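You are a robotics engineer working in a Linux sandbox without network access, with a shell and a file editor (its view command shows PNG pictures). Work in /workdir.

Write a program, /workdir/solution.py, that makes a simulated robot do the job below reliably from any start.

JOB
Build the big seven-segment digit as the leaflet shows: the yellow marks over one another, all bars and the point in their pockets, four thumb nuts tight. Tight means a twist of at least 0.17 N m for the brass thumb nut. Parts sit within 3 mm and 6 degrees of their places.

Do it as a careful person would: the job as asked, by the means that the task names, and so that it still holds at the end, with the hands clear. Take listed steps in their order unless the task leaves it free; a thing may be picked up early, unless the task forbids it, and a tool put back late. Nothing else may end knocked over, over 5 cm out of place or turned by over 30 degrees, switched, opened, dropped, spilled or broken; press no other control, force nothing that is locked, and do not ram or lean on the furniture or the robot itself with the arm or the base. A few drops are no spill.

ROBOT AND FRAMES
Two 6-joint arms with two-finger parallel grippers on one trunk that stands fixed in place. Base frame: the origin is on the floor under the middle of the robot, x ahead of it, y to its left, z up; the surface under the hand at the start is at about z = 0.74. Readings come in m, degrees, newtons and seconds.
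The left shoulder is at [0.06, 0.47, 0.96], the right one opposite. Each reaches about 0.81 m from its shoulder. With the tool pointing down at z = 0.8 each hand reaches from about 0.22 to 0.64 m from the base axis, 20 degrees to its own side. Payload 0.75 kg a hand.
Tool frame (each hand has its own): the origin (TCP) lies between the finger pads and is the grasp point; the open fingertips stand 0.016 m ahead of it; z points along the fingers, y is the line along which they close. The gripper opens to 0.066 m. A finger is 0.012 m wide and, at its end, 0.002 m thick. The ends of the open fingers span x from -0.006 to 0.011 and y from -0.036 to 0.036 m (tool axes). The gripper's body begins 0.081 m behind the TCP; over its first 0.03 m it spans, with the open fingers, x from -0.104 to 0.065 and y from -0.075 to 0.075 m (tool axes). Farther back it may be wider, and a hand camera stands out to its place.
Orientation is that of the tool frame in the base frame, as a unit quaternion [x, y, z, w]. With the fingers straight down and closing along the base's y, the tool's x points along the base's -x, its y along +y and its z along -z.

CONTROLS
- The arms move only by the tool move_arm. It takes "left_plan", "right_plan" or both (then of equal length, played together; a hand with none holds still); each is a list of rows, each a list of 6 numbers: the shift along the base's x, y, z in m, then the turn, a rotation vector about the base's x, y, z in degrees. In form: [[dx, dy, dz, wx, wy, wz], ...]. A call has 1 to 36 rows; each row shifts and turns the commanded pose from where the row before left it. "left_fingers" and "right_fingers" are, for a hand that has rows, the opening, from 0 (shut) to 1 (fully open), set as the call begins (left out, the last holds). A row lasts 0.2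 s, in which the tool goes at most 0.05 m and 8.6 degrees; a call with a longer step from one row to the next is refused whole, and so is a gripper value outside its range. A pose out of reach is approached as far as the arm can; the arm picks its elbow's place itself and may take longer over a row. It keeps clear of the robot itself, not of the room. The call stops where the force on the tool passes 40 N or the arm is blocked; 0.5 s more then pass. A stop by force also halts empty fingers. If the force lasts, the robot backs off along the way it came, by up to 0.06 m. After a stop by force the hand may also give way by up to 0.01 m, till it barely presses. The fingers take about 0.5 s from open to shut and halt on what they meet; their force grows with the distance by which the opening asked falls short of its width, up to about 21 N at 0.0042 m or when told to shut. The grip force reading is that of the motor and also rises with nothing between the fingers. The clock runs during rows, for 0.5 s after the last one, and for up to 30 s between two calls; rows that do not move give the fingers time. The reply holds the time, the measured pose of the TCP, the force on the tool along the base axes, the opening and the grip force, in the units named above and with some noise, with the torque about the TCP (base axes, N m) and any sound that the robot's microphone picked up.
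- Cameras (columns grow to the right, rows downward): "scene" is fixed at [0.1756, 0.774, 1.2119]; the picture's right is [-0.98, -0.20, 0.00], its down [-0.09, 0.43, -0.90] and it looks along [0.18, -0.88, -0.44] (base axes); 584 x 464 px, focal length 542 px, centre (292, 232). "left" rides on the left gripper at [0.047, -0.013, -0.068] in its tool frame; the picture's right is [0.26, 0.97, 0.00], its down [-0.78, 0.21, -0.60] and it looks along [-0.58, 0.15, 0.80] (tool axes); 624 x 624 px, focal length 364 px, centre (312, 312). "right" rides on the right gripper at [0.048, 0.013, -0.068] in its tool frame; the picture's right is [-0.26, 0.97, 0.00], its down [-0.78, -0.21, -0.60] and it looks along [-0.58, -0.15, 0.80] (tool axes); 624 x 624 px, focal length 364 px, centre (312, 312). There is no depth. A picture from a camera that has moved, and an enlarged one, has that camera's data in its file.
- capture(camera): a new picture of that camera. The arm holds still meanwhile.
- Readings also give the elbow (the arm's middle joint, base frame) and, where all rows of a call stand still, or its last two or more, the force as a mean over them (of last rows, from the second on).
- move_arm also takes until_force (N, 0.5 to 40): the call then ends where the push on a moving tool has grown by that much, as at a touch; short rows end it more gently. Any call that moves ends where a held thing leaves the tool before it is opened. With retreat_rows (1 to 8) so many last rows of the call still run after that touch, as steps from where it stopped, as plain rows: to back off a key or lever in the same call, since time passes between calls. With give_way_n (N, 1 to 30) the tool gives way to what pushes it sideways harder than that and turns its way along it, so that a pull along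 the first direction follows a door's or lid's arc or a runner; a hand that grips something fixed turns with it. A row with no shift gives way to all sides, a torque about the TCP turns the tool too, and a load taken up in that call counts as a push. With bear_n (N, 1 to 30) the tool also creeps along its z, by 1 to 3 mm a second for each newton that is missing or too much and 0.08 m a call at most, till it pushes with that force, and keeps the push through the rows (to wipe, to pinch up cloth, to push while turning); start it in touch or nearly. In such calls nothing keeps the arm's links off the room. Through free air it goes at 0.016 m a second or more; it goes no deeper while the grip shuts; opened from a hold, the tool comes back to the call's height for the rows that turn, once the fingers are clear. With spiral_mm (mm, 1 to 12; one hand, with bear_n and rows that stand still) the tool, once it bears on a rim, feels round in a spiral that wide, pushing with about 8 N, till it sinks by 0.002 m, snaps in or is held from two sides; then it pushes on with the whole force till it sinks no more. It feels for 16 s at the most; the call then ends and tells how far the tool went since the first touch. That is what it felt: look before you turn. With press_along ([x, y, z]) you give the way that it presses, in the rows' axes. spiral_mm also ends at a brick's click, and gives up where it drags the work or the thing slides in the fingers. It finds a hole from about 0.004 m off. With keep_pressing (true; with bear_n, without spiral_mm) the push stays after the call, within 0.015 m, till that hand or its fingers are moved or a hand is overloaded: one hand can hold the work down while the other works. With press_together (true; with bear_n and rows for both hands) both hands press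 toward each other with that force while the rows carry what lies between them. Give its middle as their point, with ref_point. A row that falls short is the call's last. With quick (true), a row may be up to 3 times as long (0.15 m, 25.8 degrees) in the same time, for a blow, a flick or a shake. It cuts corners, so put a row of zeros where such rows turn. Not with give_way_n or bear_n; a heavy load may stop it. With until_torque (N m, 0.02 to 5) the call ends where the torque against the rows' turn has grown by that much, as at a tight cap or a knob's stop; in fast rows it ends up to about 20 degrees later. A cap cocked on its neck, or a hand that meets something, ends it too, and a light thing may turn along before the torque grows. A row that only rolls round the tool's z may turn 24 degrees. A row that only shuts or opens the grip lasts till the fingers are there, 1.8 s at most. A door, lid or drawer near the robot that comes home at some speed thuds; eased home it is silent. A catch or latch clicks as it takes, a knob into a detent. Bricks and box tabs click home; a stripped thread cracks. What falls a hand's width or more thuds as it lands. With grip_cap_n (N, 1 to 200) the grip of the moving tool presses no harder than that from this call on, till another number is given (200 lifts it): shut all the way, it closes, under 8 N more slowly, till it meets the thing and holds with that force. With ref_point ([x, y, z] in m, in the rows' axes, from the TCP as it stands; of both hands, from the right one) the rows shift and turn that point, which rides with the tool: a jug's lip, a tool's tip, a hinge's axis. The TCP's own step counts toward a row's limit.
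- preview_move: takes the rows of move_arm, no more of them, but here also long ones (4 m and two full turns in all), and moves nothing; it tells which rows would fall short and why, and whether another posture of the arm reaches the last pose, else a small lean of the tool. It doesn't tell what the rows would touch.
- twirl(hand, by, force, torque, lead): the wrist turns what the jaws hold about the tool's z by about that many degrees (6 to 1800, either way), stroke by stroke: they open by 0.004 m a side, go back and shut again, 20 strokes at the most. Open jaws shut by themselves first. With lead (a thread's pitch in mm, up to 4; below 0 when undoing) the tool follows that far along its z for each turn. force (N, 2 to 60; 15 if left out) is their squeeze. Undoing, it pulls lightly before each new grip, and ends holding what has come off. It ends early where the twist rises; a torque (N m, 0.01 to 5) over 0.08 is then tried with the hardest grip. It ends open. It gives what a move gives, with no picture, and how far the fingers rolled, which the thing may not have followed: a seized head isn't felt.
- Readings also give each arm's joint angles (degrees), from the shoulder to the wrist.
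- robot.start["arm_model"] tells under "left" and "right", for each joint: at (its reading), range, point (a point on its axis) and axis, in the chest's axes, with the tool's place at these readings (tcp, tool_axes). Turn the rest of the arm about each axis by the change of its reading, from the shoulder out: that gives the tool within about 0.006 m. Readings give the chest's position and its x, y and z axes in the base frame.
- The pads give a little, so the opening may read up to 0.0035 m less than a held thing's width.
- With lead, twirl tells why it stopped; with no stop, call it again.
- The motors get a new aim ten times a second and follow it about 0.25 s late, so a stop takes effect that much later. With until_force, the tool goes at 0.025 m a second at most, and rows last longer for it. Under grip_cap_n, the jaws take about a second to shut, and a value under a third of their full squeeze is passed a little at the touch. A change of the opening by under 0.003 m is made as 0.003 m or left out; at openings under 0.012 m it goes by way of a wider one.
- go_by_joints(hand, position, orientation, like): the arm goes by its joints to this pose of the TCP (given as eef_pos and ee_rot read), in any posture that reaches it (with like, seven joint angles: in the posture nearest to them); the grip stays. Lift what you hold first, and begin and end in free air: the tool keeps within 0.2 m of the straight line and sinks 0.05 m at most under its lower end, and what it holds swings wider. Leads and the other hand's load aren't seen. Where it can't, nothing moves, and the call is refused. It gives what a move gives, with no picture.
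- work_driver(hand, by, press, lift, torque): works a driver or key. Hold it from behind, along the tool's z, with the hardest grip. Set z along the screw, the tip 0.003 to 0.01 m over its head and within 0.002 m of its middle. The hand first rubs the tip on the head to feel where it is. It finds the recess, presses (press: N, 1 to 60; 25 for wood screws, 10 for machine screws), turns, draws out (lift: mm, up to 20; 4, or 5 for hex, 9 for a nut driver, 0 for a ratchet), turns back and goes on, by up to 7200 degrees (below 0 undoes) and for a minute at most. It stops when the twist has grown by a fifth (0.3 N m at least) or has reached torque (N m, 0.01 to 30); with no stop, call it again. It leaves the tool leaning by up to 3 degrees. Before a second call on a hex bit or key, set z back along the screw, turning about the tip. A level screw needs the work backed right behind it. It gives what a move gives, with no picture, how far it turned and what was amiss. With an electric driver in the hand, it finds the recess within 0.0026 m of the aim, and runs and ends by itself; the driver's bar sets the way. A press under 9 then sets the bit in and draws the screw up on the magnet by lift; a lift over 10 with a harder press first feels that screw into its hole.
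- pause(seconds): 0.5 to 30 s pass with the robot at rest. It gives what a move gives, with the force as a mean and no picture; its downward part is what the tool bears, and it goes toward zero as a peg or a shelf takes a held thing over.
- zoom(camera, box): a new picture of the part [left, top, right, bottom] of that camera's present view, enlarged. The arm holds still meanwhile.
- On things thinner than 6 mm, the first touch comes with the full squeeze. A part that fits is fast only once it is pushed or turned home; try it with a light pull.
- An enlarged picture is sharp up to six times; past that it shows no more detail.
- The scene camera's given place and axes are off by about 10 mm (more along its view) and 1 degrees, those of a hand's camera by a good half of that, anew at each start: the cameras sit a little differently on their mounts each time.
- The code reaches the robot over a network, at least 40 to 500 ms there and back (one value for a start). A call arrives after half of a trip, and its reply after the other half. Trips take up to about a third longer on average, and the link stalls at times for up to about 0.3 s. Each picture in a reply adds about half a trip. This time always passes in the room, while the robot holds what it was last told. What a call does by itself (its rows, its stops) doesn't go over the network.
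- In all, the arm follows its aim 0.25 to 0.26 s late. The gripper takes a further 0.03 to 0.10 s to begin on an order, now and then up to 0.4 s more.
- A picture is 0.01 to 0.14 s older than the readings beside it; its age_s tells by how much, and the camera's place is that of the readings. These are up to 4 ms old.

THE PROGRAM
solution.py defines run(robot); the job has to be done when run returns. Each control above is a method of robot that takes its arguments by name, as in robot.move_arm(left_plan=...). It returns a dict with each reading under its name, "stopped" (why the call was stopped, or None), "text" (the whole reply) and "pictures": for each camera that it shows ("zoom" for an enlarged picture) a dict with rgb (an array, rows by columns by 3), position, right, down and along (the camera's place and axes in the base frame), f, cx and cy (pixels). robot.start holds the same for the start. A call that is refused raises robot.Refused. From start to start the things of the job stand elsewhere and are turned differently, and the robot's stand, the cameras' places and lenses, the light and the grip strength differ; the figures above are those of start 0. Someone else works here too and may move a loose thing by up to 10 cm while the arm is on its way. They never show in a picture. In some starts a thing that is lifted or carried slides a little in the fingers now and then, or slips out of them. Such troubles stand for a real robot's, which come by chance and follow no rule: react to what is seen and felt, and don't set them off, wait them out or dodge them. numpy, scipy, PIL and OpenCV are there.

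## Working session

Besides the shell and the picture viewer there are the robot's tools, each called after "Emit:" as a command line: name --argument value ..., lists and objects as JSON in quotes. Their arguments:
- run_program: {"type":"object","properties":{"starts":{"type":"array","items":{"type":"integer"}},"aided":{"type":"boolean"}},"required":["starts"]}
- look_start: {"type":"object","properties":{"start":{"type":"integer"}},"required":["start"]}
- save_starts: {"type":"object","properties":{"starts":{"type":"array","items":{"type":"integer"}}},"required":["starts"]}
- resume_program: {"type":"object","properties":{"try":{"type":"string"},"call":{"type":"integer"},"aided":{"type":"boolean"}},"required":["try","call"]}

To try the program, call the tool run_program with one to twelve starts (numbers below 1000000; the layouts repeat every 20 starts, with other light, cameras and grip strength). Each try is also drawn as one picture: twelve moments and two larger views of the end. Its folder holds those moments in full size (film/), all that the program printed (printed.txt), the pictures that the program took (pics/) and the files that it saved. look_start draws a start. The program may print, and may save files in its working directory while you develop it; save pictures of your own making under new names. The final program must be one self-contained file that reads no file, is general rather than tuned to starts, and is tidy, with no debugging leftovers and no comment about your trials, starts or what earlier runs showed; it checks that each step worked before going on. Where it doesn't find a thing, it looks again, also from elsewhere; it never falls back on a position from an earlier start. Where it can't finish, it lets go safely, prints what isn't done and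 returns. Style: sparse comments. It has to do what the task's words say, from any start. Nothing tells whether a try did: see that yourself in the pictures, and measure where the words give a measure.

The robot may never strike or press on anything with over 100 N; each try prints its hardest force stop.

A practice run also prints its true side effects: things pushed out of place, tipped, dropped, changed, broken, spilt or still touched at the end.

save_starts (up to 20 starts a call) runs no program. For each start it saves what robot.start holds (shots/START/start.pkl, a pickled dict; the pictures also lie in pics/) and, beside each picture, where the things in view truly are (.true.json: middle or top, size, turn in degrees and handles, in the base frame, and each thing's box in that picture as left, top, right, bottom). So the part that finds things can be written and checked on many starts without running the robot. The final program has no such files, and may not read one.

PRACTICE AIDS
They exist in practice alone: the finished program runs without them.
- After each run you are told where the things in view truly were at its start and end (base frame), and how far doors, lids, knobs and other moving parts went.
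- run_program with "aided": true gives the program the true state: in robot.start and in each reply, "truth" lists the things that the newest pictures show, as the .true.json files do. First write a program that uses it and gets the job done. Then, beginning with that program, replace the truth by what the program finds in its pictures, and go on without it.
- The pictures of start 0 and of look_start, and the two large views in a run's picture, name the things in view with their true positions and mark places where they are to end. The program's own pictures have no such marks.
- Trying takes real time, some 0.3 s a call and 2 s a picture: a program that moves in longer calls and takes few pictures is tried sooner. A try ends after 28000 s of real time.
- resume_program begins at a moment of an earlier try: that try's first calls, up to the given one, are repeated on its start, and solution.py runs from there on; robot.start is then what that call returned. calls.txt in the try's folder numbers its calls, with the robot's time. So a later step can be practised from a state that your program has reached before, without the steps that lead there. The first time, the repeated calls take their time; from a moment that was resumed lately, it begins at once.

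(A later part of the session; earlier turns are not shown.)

View /workdir/view/a.jpg

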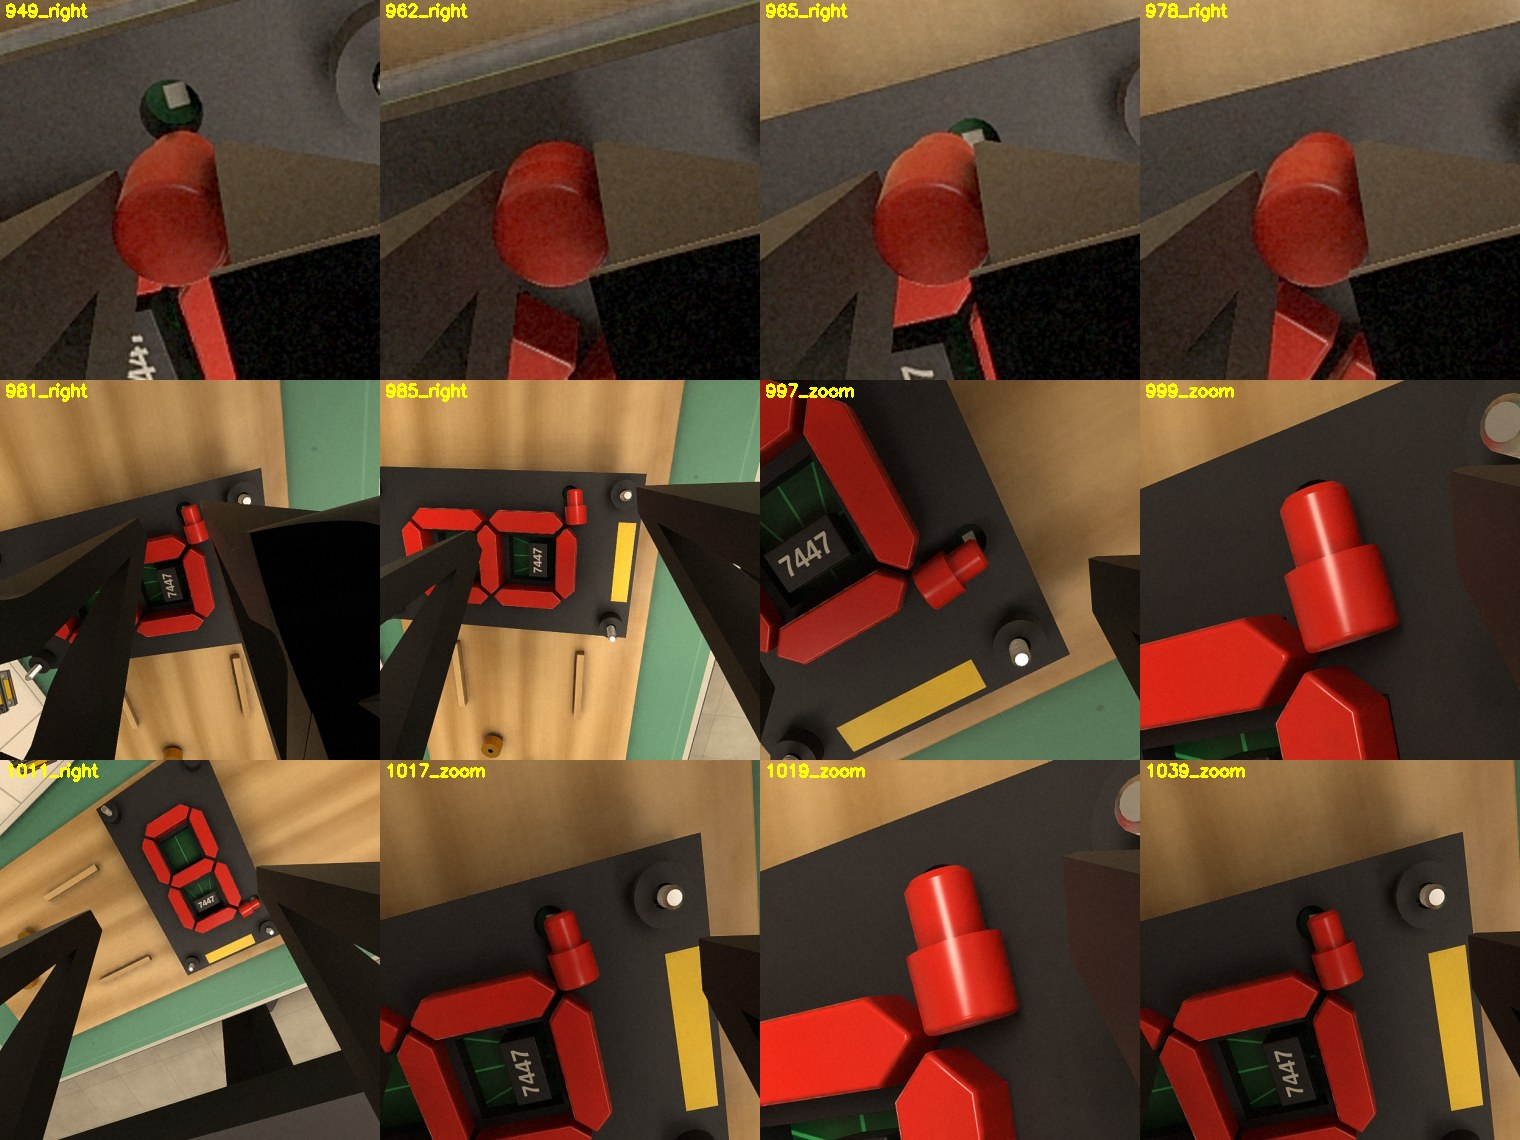

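```bash
cd /workdir && sed -n '/^POINT/,/^$/p;/^BAR = /,/^$/p' src/c_shapes.py | head -20; cat src/h_parts.py
```

```text
POINT_PLACE = (-56, -48)
CHIP_X = -34



def postures(shape):
    """Orientations in which a small part may be found."""
    def around(tilt, axis, span, step):
        return [turn(EZ, yaw) @ turn(axis, tilt) for yaw in range(0, span, step)]
    if shape is SPACER:
        return [np.eye(3)] + around(90, EY, 180, 15) + around(50, EY, 360, 30)
    if shape is NUT:
        return [rotation for tilt in (0, 180) for rotation in around(tilt, EY, 30, 10)] + [
            rotation for tilt in (27, 42, 56, 88) for rotation in around(tilt, EY, 360, 24)]
    if shape is POINT:
        return [np.eye(3), turn(EY, 180)] + around(85, EY, 360, 20)
    return around(0, EX, 180, 8) + around(180, EX, 180, 12) + around(88, EX, 360, 12) + around(45, EX, 360, 12)


def resting(shape, rotation, middle, floor):
    """The pose with the shape's middle over this place and its lowest corner on the floor."""
    lowest = ((shape.corners - shape.middle) @ rotation[2]).min()
    return frame(np.r_[middle[:2], floor - lowest] - rotation @ shape.middle, rotation)


def standing_out(light, length):
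    """How much brighter each pixel is than the brightest streak of this length that runs through it."""
    size, background = int(length) | 1, np.zeros_like(light)
    for heading in np.arange(12) * np.pi / 12:
        end = np.array([np.cos(heading), np.sin(heading)]) * (size // 2)
        ends = [(size // 2 + side * end).round().astype(int) for side in (1, -1)]
        streak = cv2.line(np.zeros((size, size), np.uint8), *ends, 1)
        background = np.maximum(background, cv2.morphologyEx(light, cv2.MORPH_OPEN, streak))
    return np.log((light + 8) / (background + 8))


class PaintMap:
    """A picture's likeness to one paint, at a coarse scale, for matching silhouettes."""
    BORDER = 120

    def __init__(self, picture, paint):
        distance = norm(picture.on_level(picture.size * (0.5, 0.4), TRAY) - picture.eye)
        self.picture, self.zoom = picture, min(1.0, 1500 * min(distance, 0.4) / picture.focal)
        small = cv2.resize(picture.rgb, None, fx=self.zoom, fy=self.zoom, interpolation=cv2.INTER_AREA)
        small, metre = cv2.GaussianBlur(small, (3, 3), 0.6), picture.focal * self.zoom / min(distance, 0.4)
        alike = likeness(small, paint)
        if paint == PALE:
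            _, labels, sizes, _ = cv2.connectedComponentsWithStats((alike > 0.5).astype(np.uint8))
            large = cv2.dilate(((sizes[:, 2:4].max(1) > 0.06 * metre)[labels] & (labels > 0)).astype(np.uint8), None)
            alike = np.where(large, alike * ramp(standing_out(small.mean(2), 0.036 * metre), 0.04, 0.14), alike)
        self.map = np.pad(alike, self.BORDER).astype(np.float32)
        for outline in cv2.findContours((self.map > 0.5).astype(np.uint8), cv2.RETR_LIST, cv2.CHAIN_APPROX_NONE)[0]:
            if 0 < cv2.contourArea(outline, True) < (0.011 * metre) ** 2:
                cv2.fillPoly(self.map, [outline], 1)

    def pixels(self, points):
        return (self.picture.project(points) + 0.5) * self.zoom - 0.5 + self.BORDER

    def source(self, pixels):
        return (np.asarray(pixels) - self.BORDER + 0.5) / self.zoom - 0.5

    def outlines(self, hulls, pose):
        return [cv2.convexHull(self.pixels(apply(pose, hull)).clip(-9e3, 9e3).astype(np.float32))[:, 0] for hull in hulls]

    def match(self, shape, pose, slack=0):
        """How well the silhouette covers paint and only paint, and the pose moved to where it does so best."""
        outlines = self.outlines(shape.hulls, pose)
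        low = np.concatenate(outlines).min(0).astype(int) - 4
        mask = np.zeros(np.minimum(np.concatenate(outlines).max(0).astype(int) + 6 - low, 200)[::-1], np.uint8)
        for outline in outlines:
            cv2.fillConvexPoly(mask, ((outline - low) * 8).astype(np.int32), 1, shift=3)
        (left, top), (height, width) = low - slack, np.array(mask.shape) + 2 * slack
        window = self.map[max(top, 0):top + height, max(left, 0):left + width]
        if window.shape != (height, width):
            return 0.0, pose
        rim = cv2.dilate(mask, np.ones((7, 7), np.uint8)) - cv2.dilate(mask, np.ones((3, 3), np.uint8))
        template = (mask / max(mask.sum(), 1) - 0.8 * rim / max(rim.sum(), 1)).astype(np.float32)
        _, score, _, where = cv2.minMaxLoc(cv2.matchTemplate(window, template, cv2.TM_CCORR))
        middle = apply(pose, shape.middle)
        return score, moved(pose, self.picture.on_level(self.source(self.pixels(middle) + where - slack), middle[2]) - middle)

    def erase(self, hulls, pose):
        if self.picture.local(apply(pose, np.concatenate(hulls)))[:, 2].min() > 0.01:
            for outline in self.outlines(hulls, pose):
                cv2.fillConvexPoly(self.map, outline.round().astype(np.int32), 0)
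                cv2.polylines(self.map, [outline.round().astype(np.int32)], True, 0, 4)


def fit_resting(world, shape, pictures, guess, leeway, others=()):
    """Fits a part that lies on something: its lowest corner stays at the height that it has in the guess."""
    floor, flat = apply(guess, shape.corners)[:, 2].min(), abs(guess[2, 2]) > 0.995
    fit, tilt = None, 0.3 if flat else 10
    for reaches in ((leeway, leeway * 0.6, 0.8), (0.8, 0.4, 0.25)):
        fit = Fit(shape, pictures, guess, (6, 6, 0.5, tilt, tilt, 12), reaches, others, start=fit and fit.pose)
        guess = resting(shape, (guess if flat else fit.pose)[:3, :3], apply(fit.pose, shape.middle), floor)
    if shape in (SPACER, POINT):
        x, y, _ = fit.pose[:3, 2]
        heading = yaw_of(guess) if flat else math.degrees(math.atan2(y, x))
        fit.pose[:3, :3] = guess[:3, :3] if flat else turn(EZ, heading) @ turn(EY, tilt_of(fit.pose))
    corners = apply(fit.pose, shape.corners)
    inset = apply(fit.pose, shape.middle + 0.75 * (shape.corners - shape.middle))
    fit.afloat = abs((corners[:, 2] - world.floor(inset)).min())
    return fit


def identify(world, paints, shapes, pixel):
    """The best fit of any of these shapes, in any posture, around a pixel."""
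    picture, best = paints.picture, None
    spot = picture.on_level(pixel, TRAY + 0.012)
    spot = picture.on_level(pixel, world.floor(spot) + 0.012)
    for floor in set(world.floor(spot + raised(circle(0, 0, 16, 6), 0)).round(3)):
        guesses = []
        for shape in shapes:
            for rotation in postures(shape):
                guess = resting(shape, rotation, spot, floor)
                middle = apply(guess, shape.middle)
                guess = moved(guess, picture.on_level(pixel, middle[2]) - middle)
                guesses.append((*paints.match(shape, guess, 24 if shape is BAR else 10), shape))
        guesses = sorted((entry for entry in guesses if entry[0] > 0.3), key=lambda entry: -entry[0])
        upright = [entry for entry in guesses if entry[1][2, 2] > 0.99][:3]
        if SPACER in shapes:
            upright.append((0, frame(picture.on_level(pixel, floor + SPACER.height) - EZ * SPACER.height), SPACER))
        for _, guess, shape in upright + [entry for entry in guesses[:8] if entry[1][2, 2] < 0.99]:
            fit = fit_resting(world, shape, [picture], guess, 2.5)
            fit.cover = paints.match(shape, fit.pose)[0]
            fit.merit = fit.support + 0.6 * fit.cover + 0.04 * (guess[2, 2] > 0.99) - 0.15 * ramp(fit.afloat, 0.003, 0.008)
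            if best is None or fit.merit > best.merit:
                best = fit
    return best


def parts_in(world, picture, shapes):
    """Fits of the loose small parts of these shapes, all of one paint, that the picture shows whole."""
    paints, found = PaintMap(picture, shapes[0].paint), []
    for thing in world.things:
        if thing.seat is not None and thing.shape in shapes:
            paints.erase(thing.shape.hulls, thing.pose)
        elif thing.shape in PLATES and BAR not in shapes:
            paints.erase([thing.shape.points[thing.shape.paints == GOLD]], thing.pose)
            if SPACER in shapes and thing.shape is not REFLECTOR:
                paints.erase(thing.shape.hulls[1:], thing.pose)
    tried = np.zeros(paints.map.shape, np.uint8)
    for _ in range(60):
        solid = cv2.morphologyEx((paints.map > 0.5).astype(np.uint8), cv2.MORPH_CLOSE, np.ones((3, 3), np.uint8))
        solid = cv2.morphologyEx(solid, cv2.MORPH_OPEN, np.ones((5, 5), np.uint8))
        _, thickness, _, pixel = cv2.minMaxLoc(cv2.distanceTransform(solid, cv2.DIST_L2, 3) * (tried == 0))
        if thickness < 2:
            break
        labels = cv2.connectedComponents(solid)[1]
        blob = labels == labels[pixel[::-1]]
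        spot = picture.on_level(paints.source(pixel), TRAY + 0.012)
        pixel_size = picture.local(spot)[2] / picture.focal / paints.zoom
        x, y, _ = apply(inv(world.base), spot)
        sprawls = np.ptp(np.argwhere(blob), axis=0).max() * pixel_size > (0.16 if BAR in shapes else 0.07)
        if sprawls or not (-0.24 < x < (0.16 if -0.15 < y < 0.33 else 0.24) and -0.47 < y < 0.5):
            tried[blob] = 1
            continue
        cv2.circle(tried, pixel, int(np.clip(0.011 / pixel_size, 3, 60)), 1, -1)
        fit = identify(world, paints, shapes, paints.source(pixel)) if thickness * pixel_size > 0.003 else None
        covers = fit and fit.cover > (0.3 if fit.shape is SPACER and fit.support > 0.65 else 0.5)
        if covers and fit.support > 0.55 and fit.matches > 25:
            paints.erase(fit.shape.hulls, fit.pose)
            if in_view(picture, fit, 1.5 if fit.shape is POINT else 1.05):
                found.append(fit)
    return found


def in_view(picture, thing, swell, others=()):
    """Whether the picture shows the whole of a thing's place, swollen by this factor."""
    shape = thing.shape
    return picture.shows(apply(thing.pose, shape.middle + swell * (shape.cloud[::5] - shape.middle)), others).all()
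```

```bash
cd /workdir && ls && cmp solution.py solution_v6.py && wc -l src/* && cat src/l_carry.py
```

```text
dev
pics
runs
shots
solution.py
solution_v5.py
solution_v6.py
src
src_v1
src_v2
src_v3
src_v4
src_v5
src_v6
src_v6a
start0
view
    97 src/a_base.py
   192 src/b_arm.py
   169 src/c_shapes.py
    35 src/d_outline.py
    88 src/e_world.py
   169 src/f_vision.py
    80 src/g_plates.py
   168 src/h_parts.py
   178 src/i_hand.py
   239 src/j_plan.py
   182 src/k_sight.py
   173 src/l_carry.py
   122 src/m_nuts.py
   237 src/n_job.py
    12 src/z_run.py
  2141 total


# Per shape: the rims that it may meet, as heights over its seat, and how far apart it tries them.
RIMS = {SPACER: [(56, 0.6), (42.7, 0.25)], BOARD: [(36, 0.6), (22.7, 0.25)], REFLECTOR: [(33.6, 0.6), (20.3, 0.25)],
        BAR: [(10, 0.6)], POINT: [(10, 0.6)], NUT: [(7.5, 0.6)]}
SHAPE_LEVERS = {BAR: (0.04, 0.04, 0.03), BOARD: (0.06, 0.1, 0.1), REFLECTOR: (0.06, 0.1, 0.1)}


def hover_of(shape):
    return (RIMS[shape][0][0] + 24) * MM


class Carrier(Workplace):
    """Picks things up and puts them down."""

    def examine(self, thing):
        """Looks closely at a thing's place; gives the thing as it lies now, with the picture."""
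        large = thing.shape in PLATES
        picture = self.look(thing.middle, 0.26) if large else self.look(thing.middle, 0.15, 0.06)
        if picture:
            self.observe(picture, [kin(thing.shape)])
        self.world.forget(thing)
        near = [other for other in self.world.loose(thing.shape) if large or norm(other.middle - thing.middle) < 0.015]
        if not near:
            raise Trouble('the ' + thing.shape.name + ' is not where it was')
        return near[0], picture

    def pick(self, thing, plan, earlier):
        hand, shape = self.use(plan.hand), thing.shape
        hand.open_wide()
        hand.travel(hand.solve(moved(thing.pose @ plan.grasp, EZ * HOVER)))
        picture = hand.snap(thing.middle, shape.radius + 0.015)
        others = self.world.solids(thing)
        fit = Fit(shape, [picture], thing.pose, (2, 2, 1, 1, 1, 2), FINE, others)
        print(f'pick s{fit.support:.2f}', E6(gap(fit.pose, thing.pose)), end=' ')  #dbg
        if fit.support < 0.5 or norm(gap(fit.pose, thing.pose)[:3]) > 0.005:
            self.world.forget(thing)
            raise Trouble('the ' + shape.name + ' has moved')
        thing.pose = Fit(shape, [picture, earlier], thing.pose, (2, 2, 1.5, 0.5, 0.5, 2), FINE[1:], others).pose
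        hand.fingers(plan.width + 0.012)
        goal = thing.pose @ plan.grasp
        hand.sink(goal, FINGERTIP, 0.0, 1.2 * MM)
        print('err', E6(hand.error(goal, FINGERTIP)), end=' ')  #dbg
        if hand.height(goal, FINGERTIP) > 3.5 * MM:
            raise Trouble('the fingers met something above the ' + shape.name)
        hand.fingers(0)
        print(f'w{hand.width * 1e3:.1f}/{hand.squeeze:.0f}')  #dbg
        if abs(hand.width + MM - plan.width) > 0.003:
            raise Trouble('the ' + shape.name + ' was missed')
        grip, pinched = inv(hand.pose) @ thing.pose, apply(plan.grasp, FINGERTIP)
        rotation = aligning(grip[:3, :3] @ plan.grasp[:3, 1], EY) @ grip[:3, :3]
        hand.held, hand.grip = thing, frame(apply(grip, pinched) * (1, 0, 1) - rotation @ pinched, rotation)
        hand.origin = hand.pose
        hand.lift(HOVER)
        if shape in PLATES:
            self.check_grip(hand)

    def check_grip(self, hand):
        """Measures how the load sits in the fingers, where it may have slid or swung; gives the picture."""
        thing = hand.held
        if hand.width < 0.006:
            raise Trouble('the ' + thing.shape.name + ' slipped out')
        picture, others = hand.snap(), self.world.solids(thing)
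        tool = picture.tool

        def attempt(slide, swing):
            pivot = tool @ frame(FINGERTIP - EZ * 3 * MM)
            guess = moved(pivot @ frame(rotation=turn(EY, swing)) @ inv(pivot) @ tool @ hand.grip, -EZ * slide * MM)
            return Fit(thing.shape, [picture], guess, (1, 0.5, 1, 1, 1.2, 1), FINE, others, tool[:3, :3])
        fit = attempt(0, 0)
        for doubtful, swings in ((0.75, (-12, -6, 0, 6, 12)), (0.6, (-40, -30, -20, 20, 30, 40))):
            if fit.support < doubtful:
                other = max((attempt(slide, swing) for slide in (-4, 0, 3, 6) for swing in swings), key=lambda fit: fit.support)
                fit = other if other.support > max(fit.support + 0.15, 0.6) else fit
        print(f'  grip s{fit.support:.2f} n{fit.matches:.0f}', E6(gap(inv(tool) @ fit.pose, hand.grip)), end=' ')  #dbg
        hand.grip, thing.pose = inv(tool) @ fit.pose, fit.pose
        return picture

    def aim(self, hand, seat):
        """The tool pose that puts the load on its seat, and the middle of the load's underside in the tool's frame."""
        goal, shape = self.world.base @ seat @ inv(hand.grip), hand.held.shape
        depth = -((shape.corners - shape.middle) @ seat[2, :3]).min()
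        return goal, apply(hand.grip, shape.middle) - goal[2, :3] * depth

    def swung(self, hand):
        """Tells whether a plate has tipped in the fingers, as when one of its holes has not followed the others."""
        before = hand.grip
        self.check_grip(hand)
        return norm(gap(hand.grip, before)[3:]) > np.radians(1.2)

    def thread(self, hand, seat, height, spread, attempt):
        """Takes the load past one rim; tells whether all of it is through."""
        shape = hand.held.shape
        levers = SHAPE_LEVERS.get(shape, LEVERS)
        for first in range(4 * attempt, 4 * attempt + 3):
            if not hand.pass_rim(*self.aim(hand, seat), height, spread, levers, range(first, first + 8)):
                return False
            print('|', end='')  #dbg
            if shape not in PLATES or not self.swung(hand):
                return True
            print('^', end='')  #dbg
            hand.back_off(*self.aim(hand, seat), height + 4 * MM, levers)
            self.check_grip(hand)
        return False

    def lower(self, hand, seat, rims, attempt):
        """Takes the load down to its seat, past these rims; tells whether it got there."""
        thing = hand.held
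        levers, large = SHAPE_LEVERS.get(thing.shape, LEVERS), thing.shape in PLATES
        if not all(self.thread(hand, seat, height * MM, spread * MM, attempt) for height, spread in rims):
            return False
        goal, at = self.aim(hand, seat)
        if rims:
            hand.sink(goal, at, 0.012, 3 * MM, levers, True)
        else:
            hand.sink(goal, at, 0.004, 1.2 * MM, levers)
        for _ in range(4):
            if hand.sink(goal, at, 0.0005, 3 * MM, levers, True) or hand.height(goal, at) < 3 * MM or not rims:
                break
            hand.ease(goal, at, 1.5 * MM, levers)
            print('~', end='')  #dbg
        print('in', E6(hand.error(goal, at)), end='')  #dbg
        if rims and thing.shape is SPACER:
            return hand.height(goal, at) < 0.02
        self.check_grip(hand)
        error = hand.error(*self.aim(hand, seat))
        print('off', E6(error), end=' ')  #dbg
        return -error[2] < 3.2 * MM and norm(error[:2]) < 3.5 * MM and norm(error[3:5]) < np.radians(1.5 if large else 9)

    def release(self, hand, rise):
        hand.held.pose = hand.pose @ hand.grip
        hand.fingers(hand.width + 0.012)
        hand.held = None
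        hand.lift(rise)

    def deliver(self, plan):
        """Brings the load to the plan's goal and lets go of it there."""
        hand, world, thing = plan.hand, self.world, plan.hand.held
        seat, rims = inv(world.base) @ plan.goal, RIMS[thing.shape] if plan.final else []
        hover = hover_of(thing.shape) if plan.final else 0.04
        for attempt in range(3 if plan.final else 2):
            hand.travel(hand.solve(moved(self.aim(hand, seat)[0], EZ * hover)))
            picture = self.check_grip(hand)
            if plan.final:
                self.check_base(picture)
            goal, at = self.aim(hand, seat)
            slid = gap(inv(hand.grip), plan.grasp)
            if norm(slid[:3]) > 0.005 or norm(slid[3:]) > 0.15:
                if not np.isfinite(strain(hand, goal[None])[0]) or world.gauge(Outline(hand.width + 0.012), thing)(goal) < -MM:
                    raise Trouble('the ' + thing.shape.name + ' has slid too far in the fingers')
            if self.lower(hand, seat, rims, attempt):
                thing.seat = seat if plan.final else None
                world.set_downs = 0 if plan.final else world.set_downs + 1
                self.release(hand, hover if thing.shape is SPACER else HOVER)
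                world.put_base(world.base)
                return
            print('\n  again', end='')  #dbg
            if rims and thing.shape in PLATES:
                hand.back_off(*self.aim(hand, seat), (rims[0][0] + 5) * MM, SHAPE_LEVERS[thing.shape])
            hand.lift(hover - hand.height(goal, at))
        world.failures.append(plan.goal[:3, 3])
        raise Trouble('the ' + thing.shape.name + ' does not go down')

    def put_back(self, hand):
        """Sets the load down where it was taken from or, if there is no way back, right below."""
        goal = hand.origin
        try:
            hand.travel(hand.solve(moved(goal, EZ * HOVER)))
        except Trouble:
            goal = moved(hand.pose, EZ * (goal[2, 3] - hand.pose[2, 3]))
        with contextlib.suppress(Trouble):
            hand.sink(goal, FINGERTIP, 0.0, 2 * MM)
        self.release(hand, HOVER)
```

```bash
cd /workdir && cat src/a_base.py src/b_arm.py src/i_hand.py
```

```text
"""Builds the big seven-segment digit with two soft arms, guided by the hand cameras."""
import contextlib
import functools
import itertools
import math

import cv2
import numpy as np
from scipy.linalg import block_diag
from scipy.spatial import ConvexHull
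from scipy.spatial.transform import Rotation

MM = 0.001
EX, EY, EZ = np.eye(3)


def unit(v):
    v = np.asarray(v, float)
    return v / np.maximum(np.linalg.norm(v, axis=-1, keepdims=True), 1e-12)


def norm(v):
    return float(np.linalg.norm(v))


def rot(vector):
    return cv2.Rodrigues(np.asarray(vector, float))[0]


def turn(axis, degrees):
    return rot(unit(axis) * np.radians(degrees))


def spin(axis, radians):
    """Rotations about the x, y or z axis (0, 1, 2) for a whole array of angles."""
    first, second = (axis + 1) % 3, (axis + 2) % 3
    result = np.zeros(np.shape(radians) + (3, 3))
    result[..., axis, axis] = 1
    result[..., first, first] = result[..., second, second] = np.cos(radians)
    result[..., second, first], result[..., first, second] = np.sin(radians), -np.sin(radians)
    return result


def rotvec(matrix):
    return Rotation.from_matrix(matrix[:3, :3]).as_rotvec()


def frame(position=(0, 0, 0), rotation=None):
    pose = np.eye(4)
    pose[:3, 3] = position
    if rotation is not None:
        pose[:3, :3] = rotation
    return pose


def inv(pose):
    return frame(-pose[:3, :3].T @ pose[:3, 3], pose[:3, :3].T)


def apply(pose, points):
    return np.asarray(points, float) @ pose[:3, :3].T + pose[:3, 3]


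def moved(poses, shift):
    return frame(shift) @ poses


def nudged(pose, step):
    """The pose shifted by step[:3] and turned about its own origin by step[3:], in the outer axes."""
    return frame(pose[:3, 3] + step[:3], rot(step[3:]) @ pose[:3, :3])


def gap(goal, pose):
    return np.r_[goal[:3, 3] - pose[:3, 3], rotvec(goal[:3, :3] @ pose[:3, :3].T)]


def angle(a, b):
    return float(np.degrees(np.arccos(np.clip(unit(a) @ unit(b), -1, 1))))


def yaw_of(pose):
    return float(np.degrees(np.arctan2(pose[1, 0], pose[0, 0])))


def tilt_of(pose):
    return angle(pose[:3, 2], EZ)


def aligning(a, b):
    """The smallest rotation that takes direction a to direction b."""
    axis = np.cross(a, b)
    return turn(axis, angle(a, b)) if norm(axis) > 1e-9 else np.eye(3)


def E6(e): return str((e * np.repeat([1e3, 57.3], 3)).round(1).tolist()).replace(', ', ' ')  #dbg
class Trouble(Exception):
    """A step did not work out; the work is looked at again before going on."""


DOWN = np.diag([-1.0, 1.0, -1.0])
LINKS = np.array([[0, 0, 0], [0.05955, 0, 0.3], [0, 0, 0.3], [0, 0, 0], [0, 0, 0], [0, 0, 0.1998]])
LOWEST = np.radians([-170, -100, 26, -170, 15, -170])
HIGHEST = np.radians([170, 66, 170, 170, 122, 170])
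PLAY = np.radians([0.27, 0.64, 0.36, 0, 0, 0.42])
FLICK = np.radians([0, 0, 0, 0, 0, 1.3])
SOFTNESS = np.radians([0, 0.15, 0.135, 0.7, 0.35, 0])
WEIGHTS = np.array([7.8, 8.8, 7.8])
FULL_OPENING = 0.066


def pointing(yaw, pitch=0.0, roll=0.0):
    """A tool orientation; a positive pitch leans the fingertips toward the camera's side."""
    return turn(EZ, yaw) @ DOWN @ turn(EY, pitch) @ turn(EX, roll)


def read_pose(reply, side):
    return frame(reply[side + '_eef_pos'], Rotation.from_quat(reply[side + '_ee_rot']).as_matrix())


def camera_pose(picture):
    left, _, right = np.linalg.svd(np.array([picture['right'], picture['down'], picture['along']]).T)
    return frame(picture['position'], left @ right)


def steps(start, end, pace=1.0):
    """Joint positions on the way to the end, close enough to be rows."""
    swing = np.abs(end - start)
    count = math.ceil(max(swing.sum() / 0.14, swing[:3].sum() / 0.06, 1e-6) / pace)
    return list(np.linspace(start, end, count + 1)[1:])


class Arm:
    """One arm. Poses are true ones: the joints' readings plus their calibrated offsets."""

    def __init__(self, robot, side):
        self.robot, self.side = robot, side
        self.sign = 1 if side == 'left' else -1
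        self.shoulder = np.array(robot.start['chest position']).round(3) + [0.06, 0.47 * self.sign, 0]
        self.axes = np.array([-self.sign * EZ, EY, EY, -self.sign * EZ, EY, -self.sign * EZ])
        self.offset, self.shift, self.bias = np.zeros(6), np.zeros(3), np.zeros(6)
        self.synced, self.shut = False, False
        self.take(robot.start)
        self.command = self.q - self.sag(self.q)
        self.aim = self.forward(self.command)
        self.nominal_mount = inv(self.forward(self.q)) @ camera_pose(robot.start['pictures'][side])
        self.mount = self.nominal_mount

    def chain(self, q):
        point, rotation, points, axes = self.shoulder, np.eye(3), [], []
        for axis, link, amount in zip(self.axes, LINKS, q):
            points.append(point)
            axes.append(rotation @ axis)
            rotation = rotation @ rot(axis * amount)
            point = point + rotation @ link
        return frame(point, rotation), np.array(points), np.array(axes)

    def forward(self, q):
        return self.chain(q)[0]

    def jacobian(self, q, at=np.zeros(3)):
        pose, points, axes = self.chain(q)
        return np.c_[np.cross(axes, apply(pose, at) - points), axes].T

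    def solve(self, poses):
        """The joint readings that put the tool at each pose; not numbers where it is out of reach."""
        x, y, z = np.moveaxis(poses[..., :3, 3] - LINKS[5, 2] * poses[..., :3, 2] - self.shoulder - self.shift, -1, 0)
        upper, fore, skew = norm(LINKS[1]), LINKS[2, 2], math.atan2(LINKS[1, 0], LINKS[1, 2])
        cosine = np.clip((x * x + y * y + z * z - upper ** 2 - fore ** 2) / (2 * upper * fore), -1, 1)
        bend, heading = np.arccos(cosine), np.arctan2(y, x)
        lean = np.arctan2(np.hypot(x, y), z) - np.arctan2(fore * np.sin(bend), upper + fore * cosine)
        wrist = np.swapaxes(spin(2, heading) @ spin(1, lean + bend), -1, -2) @ poses[..., :3, :3]
        q = np.stack([-self.sign * heading, lean - skew, bend + skew,
                      -self.sign * np.arctan2(wrist[..., 1, 2], wrist[..., 0, 2]),
                      np.arccos(np.clip(wrist[..., 2, 2], -1, 1)),
                      -self.sign * np.arctan2(wrist[..., 2, 1], -wrist[..., 2, 0])], -1) - self.offset
        return np.where(((q > LOWEST) & (q < HIGHEST)).all(-1, keepdims=True), q, np.nan)

    def pose_at(self, q):
        return moved(self.forward(q + self.offset), self.shift)

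    @property
    def pose(self):
        return self.pose_at(self.q)

    def refined(self, q, measured, spread):
        """The joints near q that best explain a measured tool pose."""
        weights = np.r_[np.full(3, 1e4), np.full(3, 1 / spread)]
        system = np.r_[self.jacobian(q) * weights[:, None], np.eye(6) * 2e3]
        wanted = np.r_[gap(measured, self.forward(q)) * weights, np.zeros(6)]
        return q + np.linalg.lstsq(system, wanted, rcond=None)[0]

    def take(self, reply):
        rounded = np.radians(np.delete(reply[self.side + '_joint angles'], 2))
        self.q = self.refined(rounded, read_pose(reply, self.side), 7e-4)
        self.width = reply[self.side + '_gripper_width']
        self.squeeze = reply[self.side + '_grasp_force']
        self.force = np.array(reply[self.side + '_force'])
        self.torque = np.array(reply[self.side + '_torque'])

    def sag(self, q):
        """How far each joint hangs from its command."""
        pose, points, axes = self.chain(q)
        centres = [(points[1] + points[2]) / 2, (points[2] + points[4]) / 2, apply(pose, -0.11 * EZ)]
        torques = [sum(weight * np.cross(EZ, centre - points[joint]) @ axes[joint]
                       for weight, centre, last in zip(WEIGHTS, centres, (1, 3, 5)) if joint <= last) for joint in range(6)]
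        return SOFTNESS * torques + self.bias

    def synchronise(self):
        """Sets the commanded pose outright, so that it is known exactly."""
        pose = self.forward(self.command)
        try:
            self.take(self.robot.go_by_joints(
                hand=self.side, position=pose[:3, 3].tolist(), orientation=Rotation.from_matrix(pose[:3, :3]).as_quat().tolist(),
                like=np.insert(np.degrees(self.command), 2, 0).tolist()))
            self.aim, self.synced = pose, True
        except self.robot.Refused:
            pass

    def row_to(self, pose):
        """The next row, in the robot's own resolution, so that rounding does not add up."""
        step = gap(pose, self.aim)
        row = np.r_[step[:3].round(4), np.degrees(step[3:]).round(2)]
        self.aim = nudged(self.aim, np.r_[row[:3], np.radians(row[3:])])
        return row

    def send(self, commands, **options):
        """Plays joint commands as rows."""
        for first in range(0, len(commands), 36):
            plan = np.array([self.row_to(self.forward(q)) for q in commands[first:first + 36]])
            try:
                reply = self.robot.move_arm(**{self.side + '_plan': plan.tolist()}, **options)
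                self.take(reply)
                self.command, stopped = commands[first + len(plan) - 1], reply['stopped']
            except self.robot.Refused as refusal:
                stopped = refusal
            note(side=self.side, q=self.q, c=self.command, sag=self.sag(self.q))  #dbg
            if stopped or np.abs(self.q - self.command).max() > np.radians(9):
                self.command, self.synced = self.q - self.sag(self.q), False
                self.aim = self.forward(self.command)
                raise Trouble(f'the {self.side} arm stopped ({stopped or "it fell short"})')

    def resting_command(self):
        return np.where(PLAY > 0, self.q - self.sag(self.q), self.command)

    def grip_option(self, opening):
        self.shut = opening == 0
        return {self.side + '_fingers': float(min(opening / FULL_OPENING, 1))}

    def through(self, waypoints, pace=1.0, play=(PLAY, PLAY), opening=None):
        """Goes through these joint positions, with the sag and the joints' play (backward, forward) taken up."""
        if not np.isfinite(waypoints).all():
            raise Trouble('the ' + self.side + ' arm cannot reach that far')
        commands = [self.command] + [self.resting_command()] * 3 * (opening is not None)
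        for before, q in zip([self.q, *waypoints], waypoints):
            way = np.clip((q - before) / np.radians(0.1), -1, 1)
            commands += steps(commands[-1], q - self.sag(q) + way * np.where(way < 0, *play), pace)
        self.send(commands[1:] + commands[-1:], **({} if opening is None else self.grip_option(opening)))

    def nudge(self, error, at, levers, push=0.0, care=1.0, touching=False):
        """One step that takes the tool's point `at` through this error.

        Joints that stick land only roughly, so they are held in the middle of their play unless they are needed.
        Small turns are only followed along with a larger one, hence the flick of the last joint.
        """
        weights = np.r_[1, 1, 0.6, levers]
        jacobian = self.jacobian(self.q + self.offset, at) * weights[:, None]
        scatter = (care * np.radians([0.1, 0.05, 0.13, 0, 0, 0]) * np.linalg.norm(jacobian, axis=0)) ** 2
        best = None
        for turning, shoulder, elbow in itertools.product((0, 1), repeat=3):
            free = np.array([turning, shoulder or push > 0, elbow, 1, 1, 1])
            change = np.linalg.lstsq(np.r_[jacobian * free, np.eye(6) * 0.01], np.r_[error * weights, np.zeros(6)], rcond=None)[0]
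            cost = norm(jacobian @ change - error * weights) ** 2 + scatter @ free
            if best is None or cost < best[0]:
                best = cost, change, np.r_[(np.sign(change) * free)[:5], 1]
        _, change, way = best
        if push > 0:
            change[1], way[1] = max(change[1], 0) + push / np.hypot(*(self.pose[:2, 3] - self.shoulder[:2])), 1
        command = self.q + change - self.sag(self.q) + PLAY * way
        self.send(steps(self.command, command - FLICK) + [command])
        if not touching:
            self.bias[3:5] += 0.25 * (self.q - self.command - self.sag(self.q))[3:5]

    def fingers(self, opening):
        """Sets the opening with the arm at rest, and waits till the fingers are there or grip."""
        rest = self.resting_command()
        for _ in range(4):
            self.send([rest] * 2, **self.grip_option(opening))
            if abs(self.width - min(opening, FULL_OPENING)) < 0.004 or (self.shut and self.squeeze > 12):
                return


LEVERS = (0.05, 0.05, 0.02)
FINGER_TINT, BASE_TINT = (0.09, 0.2), (0.03, 0.05)


def valid(q):
    return np.isfinite(q).all(-1)


@functools.lru_cache(None)
def orientations(yaws, pitches, rolls=(0,)):
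    return np.array([frame(rotation=pointing(*angles)) for angles in itertools.product(yaws, pitches, rolls)])


class Hand(Arm):
    """An arm with its camera and its load, moving among the things of the world."""

    def __init__(self, robot, side, world):
        super().__init__(robot, side)
        self.world, self.lens = world, robot.start['pictures'][side]
        self.held, self.grip, self.origin, self.parked, self.calibrated = None, None, None, False, False
        self.gains = np.ones(3)
        self.balance(self.placed(self.lens).finger_colour(), FINGER_TINT, 0.8)

    def balance(self, colour, usual, share=1.0):
        """Takes out the camera's colour cast, judged by a surface whose usual tint is known."""
        warm, dry = share * (np.array(tint(colour)) - usual)
        self.gains = self.gains * np.exp([-warm, 0, dry])

    def placed(self, data, q=None, width=None):
        """The picture with its camera at the place that the calibration gives."""
        q = self.refined(self.q, camera_pose(data) @ inv(self.nominal_mount), 2e-4) if q is None else q
        tool, width = self.pose_at(q), self.width if width is None else width
        fingers = [moved_planes(tool, planes) for planes in finger_solids(round(width, 4))]
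        picture = Picture(data, self.gains, tool @ self.mount, fingers)
        picture.q, picture.data, picture.tool, picture.width = q, data, tool, width
        return picture

    def snap(self, middle=None, radius=0.0):
        """A picture; with a middle, an enlarged one of what lies within the radius."""
        whole = self.placed(self.lens, self.q)
        half = 1e3 if middle is None else max(52, radius * whole.focal / max(whole.local(middle)[2], 0.01))
        if half > 0.4 * whole.size.min():
            data = self.robot.capture(camera=self.side)['pictures'][self.side]
        else:
            pixel = np.clip(whole.project(middle), half, whole.size - half)
            part = np.r_[pixel - half, pixel + half].round().astype(int).tolist()
            data = self.robot.zoom(camera=self.side, box=part)['pictures']['zoom']
        note(side=self.side, q=self.q, width=self.width, things=describe(self.world), held=self.held and (self.held.shape.name, self.grip))  #dbg
        return self.placed(data)

    def outline(self):
        load = []
        if self.held:
            (x0, y0, z0), (x1, y1, z1) = self.held.shape.corners.min(0) / MM, self.held.shape.corners.max(0) / MM
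            load = [apply(self.grip, block(x0, x1, y0, y1, z0, z1))]
        return Outline(self.width, load)

    def travel(self, q):
        """Goes to these joint positions on the lowest path that is free."""
        if not valid(q):
            raise Trouble('the ' + self.side + ' arm cannot reach that far')
        room = self.world.gauge(self.outline(), self.held) if self.world.things else lambda pose: 1
        needed = min(0.018, room(self.pose) - 2 * MM, room(self.pose_at(q)) - 2 * MM)
        detours = [[end - np.radians(lift) * np.eye(6)[1] for end in (self.q, q)] for lift in (0, 4, 8, 13, 20)]
        tucked = [np.r_[end[0], np.radians([-8, 98]), end[3:]] for end in (self.q, q)]
        best = None
        for stops in detours + [[detours[2][0], *tucked, detours[2][1]]]:
            path = [self.q, *stops, q]
            least = min(room(self.pose_at(between)) for a, b in itertools.pairwise(path)
                        for between in np.linspace(a, b, 2 + int(np.abs(b - a) @ (40, 40, 30, 15, 15, 9))))
            if best is None or least > best[0]:
                best = least, [b for a, b in itertools.pairwise(path) if norm(b - a) > 1e-6]
            if least > needed:
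                break
        if best[0] < min(needed, 0.004):
            raise Trouble('no free path for the ' + self.side + ' hand')
        self.parked = False
        self.through(best[1], 0.75 if self.held else 1)

    def open_wide(self):
        if self.width < FULL_OPENING - 0.004:
            self.fingers(FULL_OPENING)

    def park(self):
        if not self.parked:
            self.travel(self.solve(frame((0.25, 0.45 * self.sign, 1.0), pointing(0))))
            self.parked = True
        if not self.synced:
            self.synchronise()

    def lift(self, height):
        """Goes straight up, as far as the arm reaches."""
        rises = np.linspace(0, height, 2 + int(max(height, 0) / 0.008))[1:]
        path = list(itertools.takewhile(valid, self.solve(np.array([moved(self.pose, EZ * rise) for rise in rises]))))
        if path and height > 0:
            self.through(path)

    def viewpoints(self, target, distance, turned):
        """Joint positions from which the camera sees the target past the fingers, and how obliquely."""
        sight = unit([-0.29, 0.075 * self.sign, 0.95])
        poses = moved(turned @ frame(-self.mount[:3, 3] - distance * sight), target)
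        q, oblique = self.solve(poses), np.degrees(np.arccos(-turned[:, 2, :3] @ sight))
        keep = valid(q) & (q[:, 2] > 0.55) & (np.abs(q[:, 5]) < 2.7) & (oblique < 44)
        return q[keep], oblique[keep]

    def look(self, target, distance, radius=None, unlike=None):
        """A picture of the target from above, or None; with `unlike`, from another side than that eye's."""
        q, oblique = self.viewpoints(target, distance, orientations(range(-180, 180, 15), range(-40, 41, 10), (-15, 0, 15)))
        cost = np.abs(q - self.q) @ (1, 1, 1, 0.6, 0.6, 0.3) + (oblique / 20) ** 2
        if unlike is not None:
            cost += [8 * ramp(angle((self.pose_at(one) @ self.mount)[:3, 3] - target, unlike - target), 35, 10) for one in q]
        room = self.world.gauge(self.outline(), self.held)
        for one in q[np.argsort(cost)[:60]]:
            if room(self.pose_at(one)) > 0.015:
                self.travel(one)
                return self.snap() if radius is None else self.snap(target, radius)
        return None

    def error(self, goal, at):
        return gap(goal @ frame(at), self.pose @ frame(at))

    def height(self, goal, at):
        return -self.error(goal, at)[2]

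    def sink(self, goal, at, height, tolerance, levers=LEVERS, touching=False):
        """Lowers the tool's point `at` along the goal's vertical, to this height over it; False if it is held up."""
        push = 0.0
        for step in range(45):
            error = self.error(goal, at)
            above, aside = -error[2] - height, norm(error[:2]) + levers[2] * abs(error[5]) / 2
            note(err=error.copy(), lag=push, phase='touch' if touching else 'sink')  #dbg
            if above < 0.8 * MM and (aside < tolerance + step * 3e-5 or above < -2 * MM):
                return True
            feed = np.clip((0.9 if touching else 0.6) * above, 1.5 * MM, 15 * MM)
            feed *= above > 0.8 * MM and aside < tolerance + 0.2 * above + step * 3e-5
            care = 1 if above < 0.012 else 0.4
            self.nudge(np.r_[error[:2], -feed, error[3:]], at, levers, push * (feed > 0), care, touching)
            progress = self.error(goal, at)[2] - error[2]
            if feed and progress < 0.5 * feed and (self.force[2] > 6 or push > 3.5 * MM):
                note(err=self.error(goal, at), lag=push, phase='held')  #dbg
                return False
            if feed:
                push = push + MM if progress < 0.5 * feed else max(0.0, push - 0.5 * progress)
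        return False

    def settle(self, goal, at, tolerance):
        for _ in range(4):
            error = self.error(goal, at)
            if norm(error[:3] * (1, 1, 0.7)) < tolerance:
                break
            self.nudge(error, at, LEVERS, care=0.5)

    def ease(self, goal, at, rise, levers):
        """Takes the load off what holds it up, and back over the goal."""
        error = self.error(goal, at)
        self.nudge(np.r_[error[:2], rise, error[3:]], at, levers, touching=True)

    def back_off(self, goal, at, height, levers):
        """Raises the load to this height in short steps, so that it stays in line with what guides it."""
        for _ in range(12):
            short = height - self.height(goal, at)
            if short < 2 * MM:
                break
            self.ease(goal, at, min(short, 7 * MM), levers)

    def pass_rim(self, goal, at, height, spread, levers, attempts):
        """Gets the load past a rim that it may meet at this height, by setting it down at one spot after another."""
        for attempt in attempts:
            aim = moved(goal, turn(EZ, 137.5 * attempt) @ EX * spread * math.sqrt(max(attempt - 1, 0)))
            self.sink(aim, at, height + 2 * MM, 0.7 * MM, levers)
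            if self.sink(aim, at, height - 5 * MM, 3 * MM, levers, True) or self.height(aim, at) < height - 2.4 * MM:
                return True
            error = self.error(aim, at)  #dbg
            self.ease(aim, at, 3 * MM, levers)
            print(f'[{(-error[2] - height) * 1e3:.1f} {error[0] * 1e3:.1f},{error[1] * 1e3:.1f}]', end='')  #dbg
        return False
```

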